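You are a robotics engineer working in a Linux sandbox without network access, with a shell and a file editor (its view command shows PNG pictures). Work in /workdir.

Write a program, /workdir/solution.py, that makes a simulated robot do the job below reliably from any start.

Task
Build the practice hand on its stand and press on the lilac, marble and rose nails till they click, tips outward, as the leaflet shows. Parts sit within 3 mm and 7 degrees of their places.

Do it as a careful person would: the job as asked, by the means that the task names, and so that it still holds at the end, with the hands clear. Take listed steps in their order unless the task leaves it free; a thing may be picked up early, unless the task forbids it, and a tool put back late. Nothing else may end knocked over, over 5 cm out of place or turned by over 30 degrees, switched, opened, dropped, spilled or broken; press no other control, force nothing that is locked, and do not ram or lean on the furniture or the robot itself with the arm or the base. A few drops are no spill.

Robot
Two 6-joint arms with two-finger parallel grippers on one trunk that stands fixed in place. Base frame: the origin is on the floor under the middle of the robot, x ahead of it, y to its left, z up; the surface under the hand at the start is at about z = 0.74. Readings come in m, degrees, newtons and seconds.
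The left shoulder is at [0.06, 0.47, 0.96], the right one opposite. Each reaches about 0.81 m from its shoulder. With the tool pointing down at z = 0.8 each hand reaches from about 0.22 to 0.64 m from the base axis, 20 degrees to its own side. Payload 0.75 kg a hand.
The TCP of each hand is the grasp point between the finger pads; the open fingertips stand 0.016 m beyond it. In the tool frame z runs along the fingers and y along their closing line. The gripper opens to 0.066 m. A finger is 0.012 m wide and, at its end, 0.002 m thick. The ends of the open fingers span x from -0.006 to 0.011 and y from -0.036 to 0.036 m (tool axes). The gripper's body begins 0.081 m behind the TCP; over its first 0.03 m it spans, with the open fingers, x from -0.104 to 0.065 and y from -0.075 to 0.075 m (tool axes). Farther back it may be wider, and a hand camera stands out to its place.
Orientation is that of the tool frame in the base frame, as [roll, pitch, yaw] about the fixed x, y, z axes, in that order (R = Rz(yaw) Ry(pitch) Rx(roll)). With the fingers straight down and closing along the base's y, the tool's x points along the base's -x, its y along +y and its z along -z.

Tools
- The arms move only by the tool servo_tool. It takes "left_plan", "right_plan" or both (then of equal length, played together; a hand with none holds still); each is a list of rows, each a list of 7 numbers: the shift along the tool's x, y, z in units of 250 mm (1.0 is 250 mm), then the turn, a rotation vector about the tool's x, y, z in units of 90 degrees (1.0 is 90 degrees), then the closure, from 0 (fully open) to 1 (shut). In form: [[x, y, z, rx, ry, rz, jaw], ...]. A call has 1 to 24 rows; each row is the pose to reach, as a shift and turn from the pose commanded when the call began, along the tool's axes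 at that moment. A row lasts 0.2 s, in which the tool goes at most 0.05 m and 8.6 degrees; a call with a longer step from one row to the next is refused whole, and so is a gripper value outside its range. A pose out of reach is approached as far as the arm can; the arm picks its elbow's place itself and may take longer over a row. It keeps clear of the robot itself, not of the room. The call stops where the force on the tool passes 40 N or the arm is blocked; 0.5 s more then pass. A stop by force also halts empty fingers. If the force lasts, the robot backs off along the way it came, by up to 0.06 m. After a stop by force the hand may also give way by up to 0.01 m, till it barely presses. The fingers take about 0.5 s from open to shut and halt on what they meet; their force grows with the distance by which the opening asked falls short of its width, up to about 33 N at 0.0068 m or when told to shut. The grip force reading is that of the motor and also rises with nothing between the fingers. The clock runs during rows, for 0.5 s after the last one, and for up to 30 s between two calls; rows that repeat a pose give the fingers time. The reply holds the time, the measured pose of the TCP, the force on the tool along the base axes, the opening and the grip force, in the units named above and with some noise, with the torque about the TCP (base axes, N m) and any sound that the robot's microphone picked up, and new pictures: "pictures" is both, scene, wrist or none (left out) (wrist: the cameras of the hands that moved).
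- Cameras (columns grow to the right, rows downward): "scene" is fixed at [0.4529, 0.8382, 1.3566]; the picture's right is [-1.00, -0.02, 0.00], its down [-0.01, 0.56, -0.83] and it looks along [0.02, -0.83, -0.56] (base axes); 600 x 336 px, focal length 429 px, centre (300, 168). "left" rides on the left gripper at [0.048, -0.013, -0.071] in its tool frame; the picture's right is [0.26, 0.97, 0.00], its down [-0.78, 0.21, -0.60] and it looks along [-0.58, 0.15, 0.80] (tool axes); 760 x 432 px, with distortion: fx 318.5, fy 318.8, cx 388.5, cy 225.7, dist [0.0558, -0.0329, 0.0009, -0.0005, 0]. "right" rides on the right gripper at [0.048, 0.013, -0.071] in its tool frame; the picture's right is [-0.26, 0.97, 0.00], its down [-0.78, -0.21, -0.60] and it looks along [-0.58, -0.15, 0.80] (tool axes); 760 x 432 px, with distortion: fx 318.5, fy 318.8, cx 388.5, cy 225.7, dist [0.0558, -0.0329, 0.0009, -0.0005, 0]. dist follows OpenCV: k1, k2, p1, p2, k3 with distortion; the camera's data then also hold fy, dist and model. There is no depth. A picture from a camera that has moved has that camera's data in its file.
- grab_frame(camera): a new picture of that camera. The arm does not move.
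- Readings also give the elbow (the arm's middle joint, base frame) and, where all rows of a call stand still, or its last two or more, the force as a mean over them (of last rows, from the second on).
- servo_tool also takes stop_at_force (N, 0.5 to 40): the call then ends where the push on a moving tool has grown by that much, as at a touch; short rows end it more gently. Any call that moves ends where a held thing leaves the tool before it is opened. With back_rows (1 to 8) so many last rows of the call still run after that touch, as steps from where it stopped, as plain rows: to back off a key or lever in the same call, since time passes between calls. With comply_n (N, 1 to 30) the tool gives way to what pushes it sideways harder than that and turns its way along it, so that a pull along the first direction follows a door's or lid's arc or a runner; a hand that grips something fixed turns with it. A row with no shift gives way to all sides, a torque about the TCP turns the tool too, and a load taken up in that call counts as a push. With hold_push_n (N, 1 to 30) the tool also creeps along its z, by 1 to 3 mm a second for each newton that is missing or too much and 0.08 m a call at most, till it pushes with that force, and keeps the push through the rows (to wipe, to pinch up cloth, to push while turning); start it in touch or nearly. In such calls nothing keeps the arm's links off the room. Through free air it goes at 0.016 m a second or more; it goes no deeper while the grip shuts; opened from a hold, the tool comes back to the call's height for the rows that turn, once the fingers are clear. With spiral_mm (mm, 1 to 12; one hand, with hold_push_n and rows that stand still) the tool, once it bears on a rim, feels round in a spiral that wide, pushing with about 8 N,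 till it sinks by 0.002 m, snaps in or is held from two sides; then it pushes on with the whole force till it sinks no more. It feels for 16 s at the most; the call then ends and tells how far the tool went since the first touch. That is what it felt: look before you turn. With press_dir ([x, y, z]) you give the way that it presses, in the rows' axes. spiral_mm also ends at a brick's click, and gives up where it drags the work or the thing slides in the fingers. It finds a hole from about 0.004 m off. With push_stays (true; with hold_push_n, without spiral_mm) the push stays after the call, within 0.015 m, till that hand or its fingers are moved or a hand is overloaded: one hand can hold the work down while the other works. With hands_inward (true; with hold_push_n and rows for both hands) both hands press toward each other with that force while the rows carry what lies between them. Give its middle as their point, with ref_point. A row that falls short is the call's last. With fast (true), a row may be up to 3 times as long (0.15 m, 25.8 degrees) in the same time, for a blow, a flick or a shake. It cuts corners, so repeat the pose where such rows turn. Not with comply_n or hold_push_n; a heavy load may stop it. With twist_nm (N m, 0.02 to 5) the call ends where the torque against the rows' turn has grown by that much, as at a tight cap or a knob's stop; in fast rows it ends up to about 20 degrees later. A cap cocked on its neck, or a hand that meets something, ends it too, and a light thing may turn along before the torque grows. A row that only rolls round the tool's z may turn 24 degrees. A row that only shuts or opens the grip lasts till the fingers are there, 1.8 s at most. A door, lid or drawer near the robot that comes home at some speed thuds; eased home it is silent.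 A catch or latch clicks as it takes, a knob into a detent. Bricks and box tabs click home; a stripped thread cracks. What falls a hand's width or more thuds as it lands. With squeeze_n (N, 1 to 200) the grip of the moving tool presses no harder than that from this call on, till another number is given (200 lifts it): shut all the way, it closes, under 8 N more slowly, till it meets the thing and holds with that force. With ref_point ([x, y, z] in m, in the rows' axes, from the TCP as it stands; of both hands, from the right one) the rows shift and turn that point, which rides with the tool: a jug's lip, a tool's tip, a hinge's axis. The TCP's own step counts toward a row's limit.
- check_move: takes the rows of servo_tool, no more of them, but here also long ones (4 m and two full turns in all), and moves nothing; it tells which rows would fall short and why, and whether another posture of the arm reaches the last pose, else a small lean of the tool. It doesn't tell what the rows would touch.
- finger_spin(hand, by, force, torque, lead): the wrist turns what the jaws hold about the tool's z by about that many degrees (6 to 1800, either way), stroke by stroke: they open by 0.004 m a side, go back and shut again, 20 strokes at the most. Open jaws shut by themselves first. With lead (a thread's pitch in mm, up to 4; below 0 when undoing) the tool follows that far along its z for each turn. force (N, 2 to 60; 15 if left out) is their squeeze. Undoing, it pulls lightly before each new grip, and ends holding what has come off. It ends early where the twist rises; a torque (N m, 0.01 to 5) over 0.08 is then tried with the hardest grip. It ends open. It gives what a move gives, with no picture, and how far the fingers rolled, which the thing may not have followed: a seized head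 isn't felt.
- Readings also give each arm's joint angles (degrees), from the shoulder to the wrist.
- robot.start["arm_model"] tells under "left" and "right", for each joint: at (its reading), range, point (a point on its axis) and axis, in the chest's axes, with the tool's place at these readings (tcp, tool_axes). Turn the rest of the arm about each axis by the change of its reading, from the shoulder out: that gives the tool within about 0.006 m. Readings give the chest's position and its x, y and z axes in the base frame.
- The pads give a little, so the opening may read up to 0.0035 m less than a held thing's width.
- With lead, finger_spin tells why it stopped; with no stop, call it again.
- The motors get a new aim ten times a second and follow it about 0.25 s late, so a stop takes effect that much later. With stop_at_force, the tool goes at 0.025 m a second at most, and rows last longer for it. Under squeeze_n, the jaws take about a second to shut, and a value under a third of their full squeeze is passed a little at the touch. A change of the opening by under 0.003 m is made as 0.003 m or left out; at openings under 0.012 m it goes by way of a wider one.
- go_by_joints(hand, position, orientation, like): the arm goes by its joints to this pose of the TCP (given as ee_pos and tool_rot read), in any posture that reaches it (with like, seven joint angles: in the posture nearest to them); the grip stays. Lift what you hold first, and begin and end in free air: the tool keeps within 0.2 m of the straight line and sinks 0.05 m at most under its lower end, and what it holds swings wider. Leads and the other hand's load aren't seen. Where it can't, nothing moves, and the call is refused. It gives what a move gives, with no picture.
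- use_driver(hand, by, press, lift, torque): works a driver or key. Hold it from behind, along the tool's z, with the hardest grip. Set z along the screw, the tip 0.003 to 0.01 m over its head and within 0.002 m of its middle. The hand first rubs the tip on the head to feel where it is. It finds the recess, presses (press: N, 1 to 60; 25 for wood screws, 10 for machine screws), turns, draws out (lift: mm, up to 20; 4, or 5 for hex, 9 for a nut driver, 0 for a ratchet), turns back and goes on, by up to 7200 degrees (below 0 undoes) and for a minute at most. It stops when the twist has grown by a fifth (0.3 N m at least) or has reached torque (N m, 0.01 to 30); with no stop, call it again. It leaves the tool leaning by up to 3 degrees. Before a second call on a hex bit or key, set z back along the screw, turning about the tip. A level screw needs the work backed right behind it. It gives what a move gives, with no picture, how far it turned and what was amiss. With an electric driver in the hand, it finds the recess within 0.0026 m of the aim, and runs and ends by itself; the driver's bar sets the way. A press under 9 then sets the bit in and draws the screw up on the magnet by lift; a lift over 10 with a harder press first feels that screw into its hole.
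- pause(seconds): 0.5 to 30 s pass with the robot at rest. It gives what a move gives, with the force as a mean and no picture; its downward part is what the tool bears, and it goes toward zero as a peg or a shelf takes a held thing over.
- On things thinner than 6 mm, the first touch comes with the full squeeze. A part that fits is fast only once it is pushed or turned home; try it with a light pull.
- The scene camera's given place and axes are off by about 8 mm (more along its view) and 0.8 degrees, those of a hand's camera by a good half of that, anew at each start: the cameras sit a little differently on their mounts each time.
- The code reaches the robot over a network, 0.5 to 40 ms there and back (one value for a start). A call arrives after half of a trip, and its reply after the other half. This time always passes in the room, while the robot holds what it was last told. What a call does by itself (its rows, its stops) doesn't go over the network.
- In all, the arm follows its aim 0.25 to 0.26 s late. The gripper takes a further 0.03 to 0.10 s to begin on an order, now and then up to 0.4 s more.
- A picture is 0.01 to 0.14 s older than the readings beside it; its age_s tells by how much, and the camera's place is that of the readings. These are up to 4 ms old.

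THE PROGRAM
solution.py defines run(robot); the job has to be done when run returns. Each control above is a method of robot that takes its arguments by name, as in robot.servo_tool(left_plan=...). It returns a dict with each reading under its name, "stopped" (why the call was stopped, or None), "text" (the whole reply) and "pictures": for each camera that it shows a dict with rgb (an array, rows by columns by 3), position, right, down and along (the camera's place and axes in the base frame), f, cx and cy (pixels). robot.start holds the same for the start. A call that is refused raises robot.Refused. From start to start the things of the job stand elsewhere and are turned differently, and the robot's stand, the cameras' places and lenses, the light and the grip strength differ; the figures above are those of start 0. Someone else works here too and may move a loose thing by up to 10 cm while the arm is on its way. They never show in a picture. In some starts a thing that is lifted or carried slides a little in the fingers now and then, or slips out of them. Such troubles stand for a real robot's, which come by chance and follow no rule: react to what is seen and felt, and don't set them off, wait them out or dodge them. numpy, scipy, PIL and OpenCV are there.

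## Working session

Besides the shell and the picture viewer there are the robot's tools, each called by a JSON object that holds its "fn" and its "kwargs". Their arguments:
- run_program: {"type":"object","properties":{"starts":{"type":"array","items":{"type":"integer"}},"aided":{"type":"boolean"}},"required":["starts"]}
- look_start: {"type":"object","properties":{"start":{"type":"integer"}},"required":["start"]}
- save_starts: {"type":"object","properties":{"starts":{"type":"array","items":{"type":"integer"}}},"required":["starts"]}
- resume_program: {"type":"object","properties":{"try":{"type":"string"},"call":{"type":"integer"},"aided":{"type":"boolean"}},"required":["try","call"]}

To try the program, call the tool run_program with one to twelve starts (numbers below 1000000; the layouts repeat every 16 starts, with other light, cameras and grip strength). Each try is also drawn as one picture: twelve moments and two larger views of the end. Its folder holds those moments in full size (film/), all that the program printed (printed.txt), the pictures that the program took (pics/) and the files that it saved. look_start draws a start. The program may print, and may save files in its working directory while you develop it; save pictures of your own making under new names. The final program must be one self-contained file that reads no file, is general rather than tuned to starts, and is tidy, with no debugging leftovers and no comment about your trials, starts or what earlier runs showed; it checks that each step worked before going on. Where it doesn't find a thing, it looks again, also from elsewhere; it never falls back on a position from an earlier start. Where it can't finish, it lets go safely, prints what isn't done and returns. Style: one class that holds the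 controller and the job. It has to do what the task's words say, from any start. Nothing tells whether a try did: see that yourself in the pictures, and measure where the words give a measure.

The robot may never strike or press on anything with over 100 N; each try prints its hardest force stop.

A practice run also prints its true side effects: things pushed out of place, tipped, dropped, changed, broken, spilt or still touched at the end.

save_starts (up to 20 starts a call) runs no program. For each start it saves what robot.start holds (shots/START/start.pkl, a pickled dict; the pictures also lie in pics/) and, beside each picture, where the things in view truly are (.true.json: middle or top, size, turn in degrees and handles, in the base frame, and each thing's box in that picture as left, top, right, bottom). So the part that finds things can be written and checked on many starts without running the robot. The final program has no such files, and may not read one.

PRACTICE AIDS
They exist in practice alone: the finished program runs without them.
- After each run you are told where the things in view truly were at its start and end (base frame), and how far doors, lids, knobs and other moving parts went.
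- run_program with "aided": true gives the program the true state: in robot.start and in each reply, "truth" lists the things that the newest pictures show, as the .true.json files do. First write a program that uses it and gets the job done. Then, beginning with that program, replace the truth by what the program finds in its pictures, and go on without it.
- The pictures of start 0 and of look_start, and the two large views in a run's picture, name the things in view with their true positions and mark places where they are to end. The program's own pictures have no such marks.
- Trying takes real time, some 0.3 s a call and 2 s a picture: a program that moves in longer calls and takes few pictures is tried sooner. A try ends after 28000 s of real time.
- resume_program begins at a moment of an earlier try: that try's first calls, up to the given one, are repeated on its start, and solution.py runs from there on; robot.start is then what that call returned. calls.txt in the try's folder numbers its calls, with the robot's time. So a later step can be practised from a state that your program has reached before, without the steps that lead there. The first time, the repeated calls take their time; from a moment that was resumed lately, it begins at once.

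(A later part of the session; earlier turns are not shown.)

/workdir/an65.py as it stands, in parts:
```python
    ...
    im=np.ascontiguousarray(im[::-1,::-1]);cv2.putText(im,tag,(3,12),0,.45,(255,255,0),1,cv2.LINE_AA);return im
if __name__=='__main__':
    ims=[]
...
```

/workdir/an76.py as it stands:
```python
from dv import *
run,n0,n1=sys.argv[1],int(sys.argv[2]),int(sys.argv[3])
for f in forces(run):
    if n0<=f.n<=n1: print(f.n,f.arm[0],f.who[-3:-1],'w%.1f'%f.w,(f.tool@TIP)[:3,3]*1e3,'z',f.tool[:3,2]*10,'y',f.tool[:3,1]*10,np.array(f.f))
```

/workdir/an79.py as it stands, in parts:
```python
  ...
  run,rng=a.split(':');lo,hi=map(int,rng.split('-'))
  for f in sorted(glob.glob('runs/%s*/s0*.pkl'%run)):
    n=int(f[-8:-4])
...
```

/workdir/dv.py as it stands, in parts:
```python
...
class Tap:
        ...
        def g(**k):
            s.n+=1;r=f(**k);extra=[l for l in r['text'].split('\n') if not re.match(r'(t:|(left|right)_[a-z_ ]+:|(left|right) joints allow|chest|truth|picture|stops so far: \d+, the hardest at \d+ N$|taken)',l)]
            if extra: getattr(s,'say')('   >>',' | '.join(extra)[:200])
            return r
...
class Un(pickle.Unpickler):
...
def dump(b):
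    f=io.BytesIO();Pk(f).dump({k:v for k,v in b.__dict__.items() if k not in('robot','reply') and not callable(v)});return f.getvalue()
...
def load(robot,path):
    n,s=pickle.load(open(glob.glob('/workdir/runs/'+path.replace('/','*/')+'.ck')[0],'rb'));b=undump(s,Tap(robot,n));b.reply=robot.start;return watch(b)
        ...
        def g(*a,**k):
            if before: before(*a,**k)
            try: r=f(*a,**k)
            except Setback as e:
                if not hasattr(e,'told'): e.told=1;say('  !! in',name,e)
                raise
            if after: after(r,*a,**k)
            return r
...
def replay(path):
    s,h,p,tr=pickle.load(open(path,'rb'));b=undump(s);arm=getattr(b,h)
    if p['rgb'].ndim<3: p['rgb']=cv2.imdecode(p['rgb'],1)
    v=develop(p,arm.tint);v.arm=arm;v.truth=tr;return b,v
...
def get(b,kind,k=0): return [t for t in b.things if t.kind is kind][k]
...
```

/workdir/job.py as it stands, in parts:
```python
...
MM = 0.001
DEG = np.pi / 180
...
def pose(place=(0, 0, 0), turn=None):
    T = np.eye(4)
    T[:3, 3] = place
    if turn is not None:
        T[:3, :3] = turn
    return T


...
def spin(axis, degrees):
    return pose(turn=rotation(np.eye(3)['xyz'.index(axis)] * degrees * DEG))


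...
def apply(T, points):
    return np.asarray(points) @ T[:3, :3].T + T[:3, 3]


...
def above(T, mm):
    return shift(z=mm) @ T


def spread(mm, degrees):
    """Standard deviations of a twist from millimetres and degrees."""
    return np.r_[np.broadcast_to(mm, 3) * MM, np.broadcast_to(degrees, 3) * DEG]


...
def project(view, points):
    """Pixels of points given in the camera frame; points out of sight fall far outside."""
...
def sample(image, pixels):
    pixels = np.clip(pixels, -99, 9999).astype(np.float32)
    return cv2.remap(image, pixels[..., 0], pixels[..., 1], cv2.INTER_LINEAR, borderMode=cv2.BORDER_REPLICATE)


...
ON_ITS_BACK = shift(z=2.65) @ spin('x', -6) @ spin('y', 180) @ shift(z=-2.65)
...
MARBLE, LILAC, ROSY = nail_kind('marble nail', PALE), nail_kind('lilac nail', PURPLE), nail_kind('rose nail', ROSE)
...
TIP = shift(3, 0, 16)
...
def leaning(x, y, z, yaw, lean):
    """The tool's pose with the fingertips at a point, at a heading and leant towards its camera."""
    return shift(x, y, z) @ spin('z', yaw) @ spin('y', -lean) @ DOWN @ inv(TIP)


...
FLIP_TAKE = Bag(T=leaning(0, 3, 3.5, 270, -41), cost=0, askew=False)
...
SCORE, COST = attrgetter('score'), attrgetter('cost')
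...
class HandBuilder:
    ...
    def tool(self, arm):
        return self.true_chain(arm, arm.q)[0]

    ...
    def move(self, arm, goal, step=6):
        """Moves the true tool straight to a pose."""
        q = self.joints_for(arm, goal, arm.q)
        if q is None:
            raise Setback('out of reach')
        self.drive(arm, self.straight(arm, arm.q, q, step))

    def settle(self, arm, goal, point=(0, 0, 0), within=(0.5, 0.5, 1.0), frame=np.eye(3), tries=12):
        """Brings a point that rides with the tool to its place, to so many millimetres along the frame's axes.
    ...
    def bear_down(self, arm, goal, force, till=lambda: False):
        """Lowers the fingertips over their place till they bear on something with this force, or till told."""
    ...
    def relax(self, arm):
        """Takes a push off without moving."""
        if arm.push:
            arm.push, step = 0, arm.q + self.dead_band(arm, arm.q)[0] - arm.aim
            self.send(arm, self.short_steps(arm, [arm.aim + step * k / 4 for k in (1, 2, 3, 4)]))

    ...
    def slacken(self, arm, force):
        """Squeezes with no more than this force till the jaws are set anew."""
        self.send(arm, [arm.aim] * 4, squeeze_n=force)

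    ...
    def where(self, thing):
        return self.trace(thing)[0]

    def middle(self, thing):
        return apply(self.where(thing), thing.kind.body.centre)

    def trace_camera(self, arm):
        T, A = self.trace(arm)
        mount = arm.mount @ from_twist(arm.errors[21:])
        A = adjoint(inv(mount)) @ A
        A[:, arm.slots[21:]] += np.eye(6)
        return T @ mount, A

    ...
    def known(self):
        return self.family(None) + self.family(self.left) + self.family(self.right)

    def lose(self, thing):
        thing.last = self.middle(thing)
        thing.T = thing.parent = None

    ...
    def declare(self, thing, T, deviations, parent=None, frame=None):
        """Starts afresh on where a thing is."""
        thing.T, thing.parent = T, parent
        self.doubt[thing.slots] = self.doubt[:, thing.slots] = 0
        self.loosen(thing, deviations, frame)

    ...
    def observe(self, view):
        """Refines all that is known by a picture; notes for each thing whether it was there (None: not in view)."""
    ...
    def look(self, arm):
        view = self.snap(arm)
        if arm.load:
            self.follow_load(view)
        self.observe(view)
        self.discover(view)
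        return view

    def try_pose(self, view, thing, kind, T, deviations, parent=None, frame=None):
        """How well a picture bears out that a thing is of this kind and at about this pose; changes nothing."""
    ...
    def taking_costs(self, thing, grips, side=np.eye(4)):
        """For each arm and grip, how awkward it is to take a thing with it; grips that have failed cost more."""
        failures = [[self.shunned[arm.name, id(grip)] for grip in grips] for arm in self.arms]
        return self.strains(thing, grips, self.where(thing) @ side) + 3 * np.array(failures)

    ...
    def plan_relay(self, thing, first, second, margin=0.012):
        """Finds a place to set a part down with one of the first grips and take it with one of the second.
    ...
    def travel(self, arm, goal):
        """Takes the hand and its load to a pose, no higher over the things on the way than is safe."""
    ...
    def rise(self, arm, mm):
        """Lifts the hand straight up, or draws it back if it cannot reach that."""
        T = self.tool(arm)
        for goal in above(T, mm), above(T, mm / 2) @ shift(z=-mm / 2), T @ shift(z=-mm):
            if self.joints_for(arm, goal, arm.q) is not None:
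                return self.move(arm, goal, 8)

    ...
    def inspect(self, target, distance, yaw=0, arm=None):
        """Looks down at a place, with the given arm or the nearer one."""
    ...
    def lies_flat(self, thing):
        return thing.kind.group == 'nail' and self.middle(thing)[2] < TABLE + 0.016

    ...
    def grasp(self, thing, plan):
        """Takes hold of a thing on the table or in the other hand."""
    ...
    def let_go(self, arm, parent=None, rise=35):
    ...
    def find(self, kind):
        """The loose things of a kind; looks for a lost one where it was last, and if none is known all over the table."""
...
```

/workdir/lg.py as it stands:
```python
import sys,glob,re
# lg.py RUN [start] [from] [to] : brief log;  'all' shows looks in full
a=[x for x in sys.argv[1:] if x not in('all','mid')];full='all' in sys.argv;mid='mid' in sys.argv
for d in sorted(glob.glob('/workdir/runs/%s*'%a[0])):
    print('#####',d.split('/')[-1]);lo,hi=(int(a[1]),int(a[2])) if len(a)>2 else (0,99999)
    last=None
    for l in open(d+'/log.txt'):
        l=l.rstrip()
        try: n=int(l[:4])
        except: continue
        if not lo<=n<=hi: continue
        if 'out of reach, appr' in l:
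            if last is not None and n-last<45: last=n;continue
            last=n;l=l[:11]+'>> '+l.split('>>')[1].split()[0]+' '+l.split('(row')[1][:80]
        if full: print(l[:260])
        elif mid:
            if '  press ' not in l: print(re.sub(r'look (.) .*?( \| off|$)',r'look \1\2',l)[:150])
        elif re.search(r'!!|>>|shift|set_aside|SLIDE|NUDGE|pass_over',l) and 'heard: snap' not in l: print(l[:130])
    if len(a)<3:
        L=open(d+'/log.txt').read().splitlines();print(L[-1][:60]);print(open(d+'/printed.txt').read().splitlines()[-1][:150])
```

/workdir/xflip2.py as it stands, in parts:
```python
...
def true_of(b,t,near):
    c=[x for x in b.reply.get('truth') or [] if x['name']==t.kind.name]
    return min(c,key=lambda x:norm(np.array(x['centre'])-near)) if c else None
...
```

View /workdir/v/a.png

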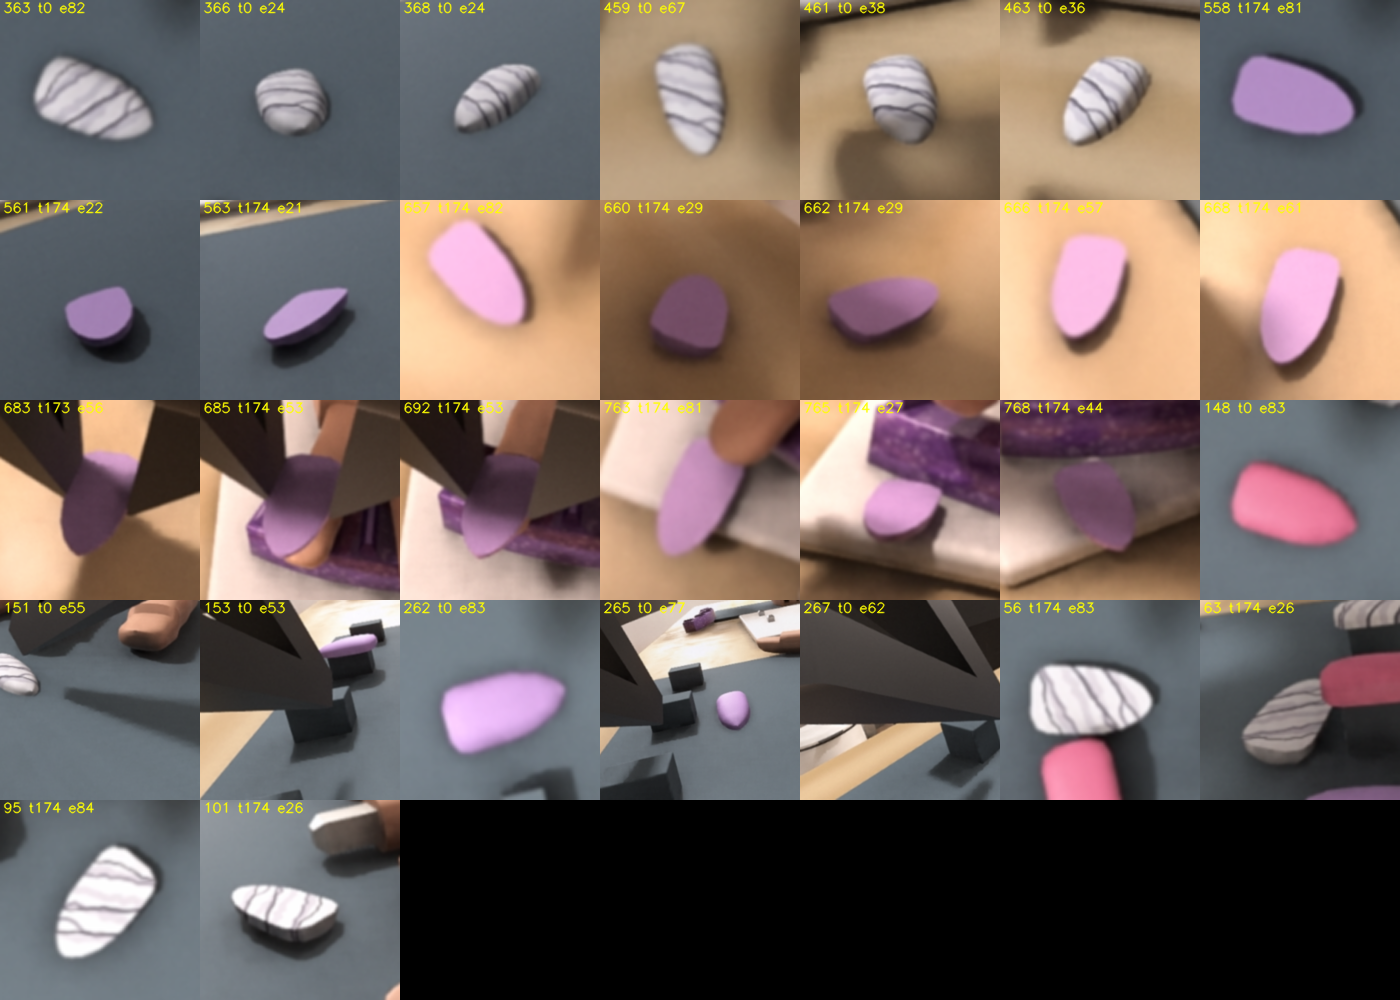

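```bash
cd /workdir && cat > an86.py <<'P'
from dv import *
from multiprocessing import Pool
YS=np.linspace(-4,9,20);HW=np.interp(YS,[-6,1,10],[6.2,7.3,7.25])
US=np.array([-.85,-.75,-.65,-.3,0,.3,.65,.75,.85])
def one(f):
    try: b,v=replay(f)
    except Exception: return []
    if v.arm.load or not v.truth: return []
    cam=b.trace_camera(v.arm)[0];o=[]
    near=[t for t in b.known() if t.kind.group=='nail' and t.parent is None and norm(b.middle(t)-cam[:3,3])<.2]
    if not near: return []
    b.observe(v);cam=b.trace_camera(v.arm)[0]
    for t in near:
        if t.T is None or not t.seen or t.shown<.95 or t.hit<.6: continue
        x=min([x for x in v.truth if x['name']==t.kind.name],key=lambda x:norm(b.middle(t)-x['centre']),default=None)
        if not x or norm(b.middle(t)-x['centre'])>.02: continue
        T=inv(cam)@b.where(t);eye=inv(T)[:3,3];d=norm(eye)
        P=np.stack(np.broadcast_arrays(US[None]*HW[:,None],YS[:,None],0),-1)*MM
        I=sample(v.rgb,project(v,apply(T,P)));L=np.log(I+8).mean(2);p=np.percentile(L,75,axis=0)
        o.append((f[5:16],int(f[-8:-4]),t.kind.name[:4],x['tilt'],d*1e3,np.degrees(np.arctan2(abs(eye[0]),abs(eye[2]))),np.degrees(np.arctan2(abs(eye[1]),abs(eye[2]))),I[:,4].min(1).mean(),p))
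    return o
if __name__=='__main__':
    F=[f for r in sys.argv[1:] for f in sorted(glob.glob('runs/%s*/s0*.pkl'%r)) if int(f[-8:-4])>30]
    R=sum(Pool(2).map(one,F,8),[]);pickle.dump(R,open('shade.pkl','wb'));print(len(R))
P
time python3 an86.py 053 058 059 060 062
```

```text
588
real	3m24.434s
user	6m33.127s
sys	0m4.848s
```

```bash
cd /workdir && cat > an87.py <<'P'
import pickle,numpy as np
np.set_printoptions(precision=2,suppress=True,linewidth=170)
R=pickle.load(open('shade.pkl','rb'))
for kind in 'marb','lila','rose':
  for lab,c in ('up',lambda t:t<15),('back',lambda t:t>160):
    for dl,dh in (0,135),(135,200):
      S=[r for r in R if r[2]==kind and c(r[3]) and dl<r[4]<dh and r[5]<20 and r[6]<45]
      if not S: continue
      for nm,ix in ('.75',[1,7]),('.85',[0,8]):
        s=np.array([r[8][3:6].mean()-r[8][ix].mean() for r in S])
        print(kind,lab,dl,nm,len(S),np.percentile(s,[0,5,25,50,75,95,100]),end=' | ')
      print()
S=sorted([r for r in R if r[3]<15 and r[4]<135 and r[5]<20 and r[6]<45],key=lambda r:r[8][3:6].mean()-r[8][[1,7]].mean())[:8]
for r in S: print(r[:4],'%.0f %.0f %.0f %.0f'%r[4:8],r[8]-r[8][4])
P
python3 an87.py
```

```text
marb up 0 .75 37 [-0.02  0.02  0.06  0.08  0.12  0.22  0.31] | marb up 0 .85 37 [-0.09  0.06  0.12  0.15  0.21  0.34  0.47] | 
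marb up 135 .75 53 [0.01 0.03 0.06 0.09 0.12 0.16 0.21] | marb up 135 .85 53 [0.05 0.08 0.13 0.16 0.19 0.25 0.32] | 
marb back 0 .75 2 [0.02 0.02 0.03 0.03 0.04 0.05 0.05] | marb back 0 .85 2 [0.01 0.01 0.03 0.04 0.06 0.07 0.08] | 
marb back 135 .75 4 [0.01 0.01 0.02 0.04 0.07 0.08 0.08] | marb back 135 .85 4 [0.01 0.01 0.02 0.05 0.09 0.11 0.12] | 
lila up 0 .75 37 [-0.01  0.01  0.03  0.1   0.13  0.17  0.23] | lila up 0 .85 37 [0.04 0.07 0.09 0.19 0.25 0.3  0.37] | 
lila up 135 .75 45 [0.03 0.03 0.04 0.05 0.09 0.17 0.21] | lila up 135 .85 45 [0.05 0.08 0.1  0.12 0.18 0.26 0.31] | 
lila back 0 .75 3 [-0. -0. -0.  0.  0.  0.  0.] | lila back 0 .85 3 [0. 0. 0. 0. 0. 0. 0.] | 
lila back 135 .75 6 [-0. -0. -0. -0.  0.  0.  0.] | lila back 135 .85 6 [-0.   -0.   -0.    0.    0.01  0.01  0.01] | 
rose up 0 .75 23 [-0.1   0.02  0.09  0.11  0.15  0.19  0.21] | rose up 0 .85 23 [-0.08  0.09  0.17  0.2   0.25  0.29  0.33] | 
rose up 135 .75 29 [-0.    0.04  0.08  0.1   0.11  0.15  0.15] | rose up 135 .85 29 [0.02 0.11 0.14 0.18 0.2  0.24 0.24] | 
rose back 0 .75 1 [-0. -0. -0. -0. -0. -0. -0.] | rose back 0 .85 1 [0. 0. 0. 0. 0. 0. 0.] | 
rose back 135 .75 2 [0. 0. 0. 0. 0. 0. 0.] | rose back 135 .85 2 [0. 0. 0. 0. 0. 0. 0.] | 
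('053_start73', 764, 'rose', 0) 113 9 34 50 [ 0.24  0.28  0.28  0.13  0.   -0.01  0.    0.   -0.02]
('060_start74', 63, 'marb', 0) 109 2 25 117 [ 0.34  0.18  0.05  0.    0.   -0.03 -0.1  -0.15 -0.18]
('060_start74', 240, 'lila', 0) 108 6 17 130 [ 0.19  0.2   0.19  0.07  0.   -0.05 -0.12 -0.17 -0.27]
('053_start75', 548, 'lila', 0) 115 8 20 89 [ 0.15  0.2   0.21  0.09  0.   -0.06 -0.15 -0.2  -0.27]
('053_start77', 546, 'lila', 0) 111 5 24 105 [ 0.15  0.18  0.19  0.09  0.   -0.06 -0.14 -0.19 -0.29]
('053_start70', 559, 'lila', 0) 120 7 21 100 [ 0.15  0.18  0.17  0.08  0.   -0.06 -0.15 -0.2  -0.27]
('060_start74', 129, 'rose', 0) 108 7 17 104 [ 0.15  0.19  0.18  0.09  0.   -0.06 -0.15 -0.2  -0.3 ]
('053_start70', 347, 'marb', 0) 115 9 42 140 [ 0.1   0.14  0.16  0.05  0.   -0.04 -0.1  -0.17 -0.27]
```

```bash
cd /workdir && python3 - <<'P'
s=open('an86.py').read()
s=s.replace("YS=np.linspace(-4,9,20);HW=np.interp(YS,[-6,1,10],[6.2,7.3,7.25])","YS=np.linspace(-6,10,40);HW=np.interp(YS,[-6,1,10],[6.2,7.3,7.25])").replace("p=np.percentile(L,75,axis=0)","p=L")
s=s.replace("if int(f[-8:-4])>30]","if (f[5:16],int(f[-8:-4])) in K]").replace("    F=[f","    K={r[:2] for r in pickle.load(open('shade.pkl','rb')) if r[5]<20 and r[6]<45}\n    F=[f").replace("open('shade.pkl','wb')","open('shade2.pkl','wb')")
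open('an86b.py','w').write(s)
P
time python3 an86b.py 053 058 059 060 062; cat > an87.py <<'P'
import pickle,numpy as np
np.set_printoptions(precision=2,suppress=True,linewidth=170)
R=[r for r in pickle.load(open('shade2.pkl','rb')) if r[5]<20 and r[6]<45]
for q in 90,100:
  for nm,fn in ('A',lambda p:p[3:6].mean()-p[[0,8]].mean()),('range',lambda p:p[3:6].max()-p[[0,8]].min()):
    for kind in 'marb','lila','rose':
      print(q,nm,kind,end=' ')
      for lab,c in ('up',lambda t:t<15),('back',lambda t:t>160):
        s=np.array([fn(np.percentile(r[8],q,axis=0)) for r in R if r[2]==kind and c(r[3])])
        print(lab,len(s),np.percentile(s,[0,2,5,25,50,100]) if lab=='up' else np.sort(s),end=' | ')
      print()
for r in R:
    if r[3]>160 and r[2]=='marb': p=np.percentile(r[8],95,axis=0);print(r[:4],'%.0f %.0f %.0f %.0f'%r[4:8],p-p[4])
P
python3 an87.py
```

```text
348
90 A marb up 91 [-0.13  0.03  0.06  0.12  0.15  0.44] | back 6 [0.01 0.01 0.01 0.04 0.04 0.1 ] | 
90 A lila up 84 [0.04 0.06 0.07 0.1  0.13 0.37] | back 9 [-0.   -0.   -0.   -0.   -0.    0.    0.01  0.01  0.01] | 
90 A rose up 52 [0.04 0.05 0.09 0.14 0.18 0.31] | back 3 [0.   0.   0.01] | 
90 range marb up 91 [0.06 0.1  0.12 0.23 0.29 0.72] | back 6 [0.01 0.02 0.02 0.09 0.18 0.21] | 
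90 range lila up 84 [0.11 0.14 0.17 0.25 0.32 0.72] | back 9 [0.   0.   0.   0.   0.01 0.01 0.01 0.02 0.02] | 
90 range rose up 52 [0.12 0.14 0.18 0.23 0.3  0.6 ] | back 3 [0.   0.02 0.02] | 
100 A marb up 91 [0.02 0.03 0.05 0.09 0.12 0.42] | back 6 [-0.02  0.    0.01  0.01  0.01  0.1 ] | 
100 A lila up 84 [0.04 0.05 0.07 0.1  0.14 0.4 ] | back 9 [-0.   -0.   -0.   -0.   -0.   -0.    0.01  0.01  0.01] | 
100 A rose up 52 [0.06 0.07 0.08 0.14 0.17 0.32] | back 3 [0.   0.   0.01] | 
100 range marb up 91 [0.04 0.06 0.1  0.2  0.26 0.73] | back 6 [0.   0.01 0.01 0.03 0.05 0.21] | 
100 range lila up 84 [0.11 0.14 0.16 0.24 0.32 0.77] | back 9 [0.   0.   0.   0.   0.01 0.01 0.01 0.02 0.02] | 
100 range rose up 52 [0.14 0.15 0.17 0.23 0.29 0.59] | back 3 [0.01 0.02 0.02] | 
('059_start74', 56, 'marb', 174) 155 4 5 223 [-0.04 -0.09 -0.06 -0.01  0.    0.    0.01  0.01  0.01]
('059_start74', 66, 'marb', 174) 150 5 8 152 [ 0.07  0.06  0.05  0.04  0.   -0.02 -0.09 -0.07 -0.04]
('059_start74', 68, 'marb', 174) 107 6 8 171 [-0.    0.    0.   -0.01  0.   -0.01 -0.1  -0.15 -0.21]
('059_start74', 95, 'marb', 174) 157 2 5 235 [-0. -0. -0. -0.  0. -0. -0. -0. -0.]
('059_start74', 104, 'marb', 174) 148 8 8 221 [-0.01 -0.   -0.   -0.    0.    0.   -0.01 -0.01 -0.01]
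('059_start74', 106, 'marb', 174) 109 5 7 217 [-0.01 -0.01 -0.    0.01  0.    0.    0.   -0.   -0.  ]
real	0m31.446s
user	0m58.555s
sys	0m1.123s
```

```bash
cd /workdir && cat > xflip4.py <<'P'
from dv import *
import job
from xflip2 import true_of
def DROP(y,h,th): return Bag(T=leaning(0,y,h,90,th))
def locate(b,t,arm,near):
    """with the truth's help; also notes the shading cue"""
    for k in range(2):
        v=b.inspect(near,.19,30+40*k,arm);x=true_of(b,t,near-b.off)
        if x and norm(np.array(x['centre'])+b.off-near)<.07: break
    else: return None
    c=np.array(x['centre'])+b.off;own=[u for u in b.known() if u.kind is t.kind and norm((b.middle(u)-c)[:2])<.012]
    if own and own[0] is not t: b.lose(own[0])
    best=max((b.try_pose(v,t,t.kind,pose(c)@spin('z',x['yaw']+a)@pose(-t.kind.body.centre)@(ON_ITS_BACK if x['tilt']>120 else np.eye(4)),spread((4,4,1),(1,1,5))) for a in (0,180)),key=SCORE)
    b.declare(t,best.fitted,spread((2,2,1),(1,1,3)));b.observe(v)
    for yaw in (70,-50):
        if t.T is not None: b.inspect(b.middle(t),.17,yaw)
    return x
def run(robot,path,variants,limit=700):
    b=load(robot,path);b.look(b.left);n0=b.robot.n;k=0;Z=np.zeros((2,1))
    t=b.find(MARBLE)[0];b.inspect(b.middle(t),.2);b.off=b.middle(t)-true_of(b,t,b.middle(t))['centre']
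    for kind in (MARBLE,LILAC,ROSY):
        t=b.find(kind)[0];done=0
        while b.robot.n-n0<limit and done<4:
          try:
            over=b.where(t)[2,2]<0
            if over:
                name,take,h,th,drag=variants[k%len(variants)];G=Bag(T=leaning(0,2,3.5,270,-take),cost=0,askew=False)
                p=b.plan_relay(t,([DROP(8,h,th)],b.taking_costs(t,[G],ON_ITS_BACK)),([FLIP_TAKE],Z),.025)
                if np.isinf(p.cost):
                    name='relay';p=b.plan_relay(t,(kind.grips,b.taking_costs(t,kind.grips,ON_ITS_BACK)+[g.cost for g in kind.grips]),([G],Z),.025)
                else: p.grip=G
                if np.isinf(p.cost): print('no plan');break
                p.hold=ON_ITS_BACK@p.grip.T
            else:
                name='reset';lean=16 if b.lies_flat(t) else 32;G=Bag(T=leaning(0,4,-1+5*np.sin(lean*DEG),90,-lean),cost=0,askew=False)
                p=b.plan_relay(t,([Bag(T=leaning(0,-5,*((40,70) if lean==16 else (21,60))[:1],270,70 if lean==16 else 60))],b.taking_costs(t,[G])),([FLIP_TAKE],Z),.025)
                if np.isinf(p.cost): print('no plan');break
                p.grip=G;p.hold=G.T
            b.grasp(t,p);arm=p.arm;g=apply(p.put,TIP[:3,3]);info=''
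            if name in('reset','relay'):
                b.travel(arm,above(p.put,12));b.settle(arm,above(p.put,1),TIP[:3,3],(3,3,1.5),tries=3)
            else:
                k+=1;done+=1
                b.travel(arm,above(p.put,12));b.settle(arm,above(p.put,3),TIP[:3,3],(3,3,1),tries=3);b.bear_down(arm,p.put,6);b.relax(arm)
                x=b.robot.grab_frame(camera=arm.name);x=[u for u in x.get('truth',[]) if u['name']==kind.name and norm(np.array(u['centre'])+b.off-g)<.03]
                info='z %.1f held tilt %s'%((apply(b.tool(arm),TIP[:3,3])-g)[2]*1e3,x and x[0]['tilt'])
                if drag:
                    with suppress(Setback):
                        b.slacken(arm,8);d=-b.tool(arm)[:3,2]*(1,1,0);b.move(arm,pose(d/norm(d)*drag*MM-(0,0,drag*.4*MM))@b.tool(arm),2)
                    info+=' still held' if arm.load else ' popped'
            arm.load=t;t.T=t.T if t.T is not None else np.eye(4);t.parent=arm;b.let_go(arm);b.lose(t)
            x=locate(b,t,arm,g)
            print(b.robot.n,name,kind.name[:4],info,'->',x and ((np.array(x['centre'])+b.off-g)[:2]*1e3,x['tilt']),flush=True)
          except Setback as e:
            print(b.robot.n,'setback',e);near=t.last if t.T is None else b.middle(t)
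            for a in b.arms:
                b.relax(a)
                if a.load: b.let_go(a)
                else: b.rise(a,30)
            locate(b,t,None,near)
          if t.T is None: print('lost');break
P
cat > solution.py <<'P'
import sys; sys.path.insert(0,'/workdir')
import xflip4
def run(robot): xflip4.run(robot,'053_start77/middle_nail',[('touch',43,11.5,56,0),('drag',43,11.5,56,6)])
P
```

```text
(no output)
```

{"fn": "resume_program", "kwargs": {"try": "053_start77", "call": 337, "aided": true}}

```text
start 77: the program ran to its end; ended at 2194 s after 724 calls; force stops 0; side effects: none; picture: runs/063_start77/film.png
truly, at the start (base frame, m): hand stand middle [0.488, 0.0, 0.759], turned -94.0 degrees; purple cradle bar middle [0.349, 0.245, 0.756], turned -165.0 degrees; practice palm middle [0.516, 0.219, 0.758], turned 4.0 degrees; long practice finger middle [0.482, -0.14, 0.754], turned -90.0 degrees; practice thumb middle [0.496, -0.18, 0.755], turned -90.0 degrees; medium practice finger middle [0.444, -0.234, 0.754], turned -118.0 degrees; short practice finger middle [0.581, -0.29, 0.748], turned 37.0 degrees; medium practice finger middle [0.467, -0.316, 0.754], turned -96.0 degrees; marble nail middle [0.372, -0.14, 0.76], turned -90.0 degrees; lilac nail middle [0.372, -0.18, 0.76], turned -90.0 degrees; rose nail middle [0.372, -0.22, 0.76], turned -90.0 degrees; marble nail middle [0.372, -0.26, 0.76], turned -90.0 degrees; lilac nail middle [0.372, -0.3, 0.76], turned -90.0 degrees; finger board middle [0.445, -0.22, 0.749], turned -90.0 degrees; palm board middle [0.465, 0.251, 0.743], turned -88.0 degrees
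truly, at the end (base frame, m): hand stand middle [0.456, 0.036, 0.759], turned -95.0 degrees; purple cradle bar middle [0.391, 0.052, 0.76], turned -96.0 degrees; practice palm middle [0.484, 0.038, 0.776], turned -95.0 degrees; long practice finger middle [0.386, 0.039, 0.775], turned -89.0 degrees; short practice finger middle [0.411, 0.089, 0.775], turned -117.0 degrees; medium practice finger middle [0.394, 0.067, 0.775], turned -103.0 degrees; lilac nail middle [0.395, -0.122, 0.748], turned -99.0 degrees; rose nail middle [0.391, -0.162, 0.748], turned -95.0 degrees; marble nail middle [0.375, -0.2, 0.748], turned -102.0 degrees; lilac nail middle [0.377, -0.241, 0.748], turned -93.0 degrees; finger board middle [0.457, -0.19, 0.749], turned -103.0 degrees; palm board middle [0.465, 0.251, 0.743], turned -88.0 degrees
367 reset marb  -> (array([ 12.5, -25.7]), 0)
399 reset marb  -> (array([  5.5, -24.7]), 0)
430 reset marb  -> (array([-16.5, -32.7]), 0)
461 reset marb  -> (array([ -1.5, -27.7]), 174)
477 setback the jaws did not close on the marble nail as they should
505 setback the jaws did not close on the marble nail as they should
552 touch marb z 2.1 held tilt 81 -> (array([ 1.5, 22.3]), 0)
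583 reset marb  -> (array([  1.5, -33.7]), 0)
613 reset marb  -> (array([  2.5, -29.7]), 0)
647 reset marb  -> (array([ -6.5, -19.7]), 0)
675 reset marb  -> (array([-14.5, -25.7]), 0)
705 reset marb  -> (array([-13.5, -31.7]), 0)
735 reset marb  -> (array([-32.5, -23.7]), 174)
752 setback the jaws did not close on the marble nail as they should
779 setback the jaws did not close on the marble nail as they should
808 setback the jaws did not close on the marble nail as they should
834 setback the jaws did not close on the marble nail as they should
860 setback the jaws did not close on the marble nail as they should
884 setback the jaws did not close on the marble nail as they should
911 setback the jaws did not close on the marble nail as they should
940 setback the jaws did not close on the marble nail as they should
967 setback the jaws did not close on the marble nail as they should
996 setback the jaws did not close on the marble nail as they should
1023 setback the jaws did not close on the marble nail as they should
1050 setback the jaws did not close on the marble nail as they should
```

```bash
cd /workdir && python3 lg.py 063 461 553 all | cut -c1-150 | grep -v look; python3 an76.py 063 469 478; python3 an76.py 063 744 753
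```

```text
##### 063_start77
 461  199s grasp marble nail right cost 16 lean 43 at [ 464.8 -275.2  751.8] relay
 471  214s   press r [-0.6  1.8  4.2] [-3.2 -1.6  1.9]
 472  215s   press r [-1.4  1.5  0.4] [-2.8 -1.5  4.8]
 473  217s   press r [-1.3  1.5  0.4] [-10.3  -9.4   6.4]
 477  220s   !! in grasp the jaws did not close on the marble nail as they should
 487  235s grasp marble nail right cost 15 lean 43 at [ 458.1 -285.   751.9] relay
 499  247s   press r [-0.9  1.2  2.3] [-7.8 -6.   1.1]
 500  248s   press r [-1.3  1.4 -0.1] [-0.6 -1.1  4.9]
 501  249s   press r [-1.1  1.4 -0.2] [3.3 4.8 8.6]
 505  253s   !! in grasp the jaws did not close on the marble nail as they should
 516  272s grasp marble nail right cost 15 lean 43 at [ 465.9 -301.5  752.5] relay
 527  284s   press r [-0.9  1.8  1.8] [1.3 0.4 0.1]
 528  285s   press r [-1.2  1.3  0.1] [2.8 2.  5.4]
 529  286s   press r [-1.1  1.3  0. ] [-3.6 -1.5  8.7]
 532  288s   width 12.0 [ 0.1  1.5  0.2 -0.5  0.  -0. ]
 537  296s   press r [-1.  -0.6  2.2] [1.2 0.4 3.4]
 538  297s   press r [-1.  -0.6  2.3] [-3.2  0.7  7.9]
 540  299s let_go
 541  299s    >> stopped in row 3 (right hand): the held thing left the tool; the commanded pose is now the measured one
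 552  315s grasp marble nail right cost 11 lean 16 at [ 467.5 -221.8  747. ] relay
469 r ['reach_for', 'move'] w23.4 [ 464.5 -276.7  756.2] z [-0.4 -7.  -7.1] y [-10.    0.5   0.1] [-4.6 -4.7  0.8]
470 r ['reach_for', 'settle'] w23.4 [ 464.5 -276.2  755.2] z [-0.5 -6.9 -7.2] y [-10.    0.5   0.2] [-1.3 -1.1  0.6]
471 r ['reach_for', 'bear_down'] w23.4 [ 464.3 -274.9  754.6] z [-0.5 -6.9 -7.2] y [-10.    0.5   0.1] [-3.2 -1.6  1.9]
472 r ['reach_for', 'bear_down'] w23.4 [ 463.5 -275.1  750.8] z [-0.5 -6.9 -7.2] y [-10.    0.5   0.1] [-2.8 -1.5  4.8]
473 r ['reach_for', 'bear_down'] w23.3 [ 463.6 -275.2  750.9] z [-0.4 -6.9 -7.2] y [-10.    0.5   0.1] [-10.3  -9.4   6.4]
474 r ['grasp', 'reach_for'] w23.2 [ 464.3 -274.7  750.5] z [-0.4 -6.9 -7.2] y [-10.    0.5   0.1] [6.8 7.3 0.3]
475 r ['grasp'] w2.9 [ 464.9 -274.4  751. ] z [-0.4 -6.9 -7.2] y [-10.    0.5   0. ] [-1.9 -2.  -0.5]
476 r ['grasp'] w2.9 [ 464.8 -274.4  751.4] z [-0.4 -6.9 -7.2] y [-10.    0.5   0. ] [-2.8 -2.8  1.1]
477 r ['grasp'] w27.8 [ 464.9 -274.3  751.4] z [-0.4 -6.9 -7.2] y [-10.    0.5   0. ] [-1.2 -0.8  0.3]
478 l ['rise', 'move'] w65.8 [308.  359.7 963.6] z [  0.   0. -10.] y [-0. 10.  0.] [-2.   1.2 -2.8]
744 r ['reach_for', 'settle'] w23.5 [ 399. -272.  755.] z [-4.6 -5.3 -7.1] y [-7.5  6.6  0. ] [-7.4 -5.2 -0.3]
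745 r ['reach_for', 'settle'] w23.5 [ 398.6 -270.9  755.1] z [-4.6 -5.3 -7.1] y [-7.5  6.6  0. ] [-2.5 -2.1 -0.4]
746 r ['reach_for', 'bear_down'] w23.5 [ 399.4 -269.5  753.6] z [-4.6 -5.3 -7.2] y [-7.5  6.6 -0. ] [ 3.   2.7 -0.6]
747 r ['reach_for', 'bear_down'] w23.5 [ 399.8 -269.1  752.4] z [-4.6 -5.2 -7.2] y [-7.5  6.6 -0. ] [ 5.5  4.1 -0.9]
748 r ['reach_for', 'bear_down'] w23.5 [ 399.6 -269.4  751.5] z [-4.6 -5.2 -7.2] y [-7.5  6.6  0. ] [-6.5 -4.   6.7]
749 r ['grasp', 'reach_for'] w23.5 [ 400.  -270.1  752.2] z [-4.6 -5.3 -7.1] y [-7.5  6.6 -0. ] [-6.5 -4.8 -0.4]
750 r ['grasp'] w3.0 [ 399.9 -269.5  753.4] z [-4.6 -5.3 -7.2] y [-7.5  6.6 -0.1] [-6.8 -4.4  0.7]
751 r ['grasp'] w3.0 [ 400.1 -269.4  753.4] z [-4.6 -5.3 -7.2] y [-7.5  6.6 -0.1] [-4.8 -3.8  1.2]
752 r ['grasp'] w28.0 [ 400.3 -269.4  753.4] z [-4.6 -5.3 -7.2] y [-7.5  6.6 -0.1] [-3.9 -3.3  0.5]
753 l ['rise', 'move'] w65.8 [307.6 360.1 962.9] z [ -0.1   0.  -10. ] y [-0. 10.  0.] [-3.7  2.4 -2.7]
```

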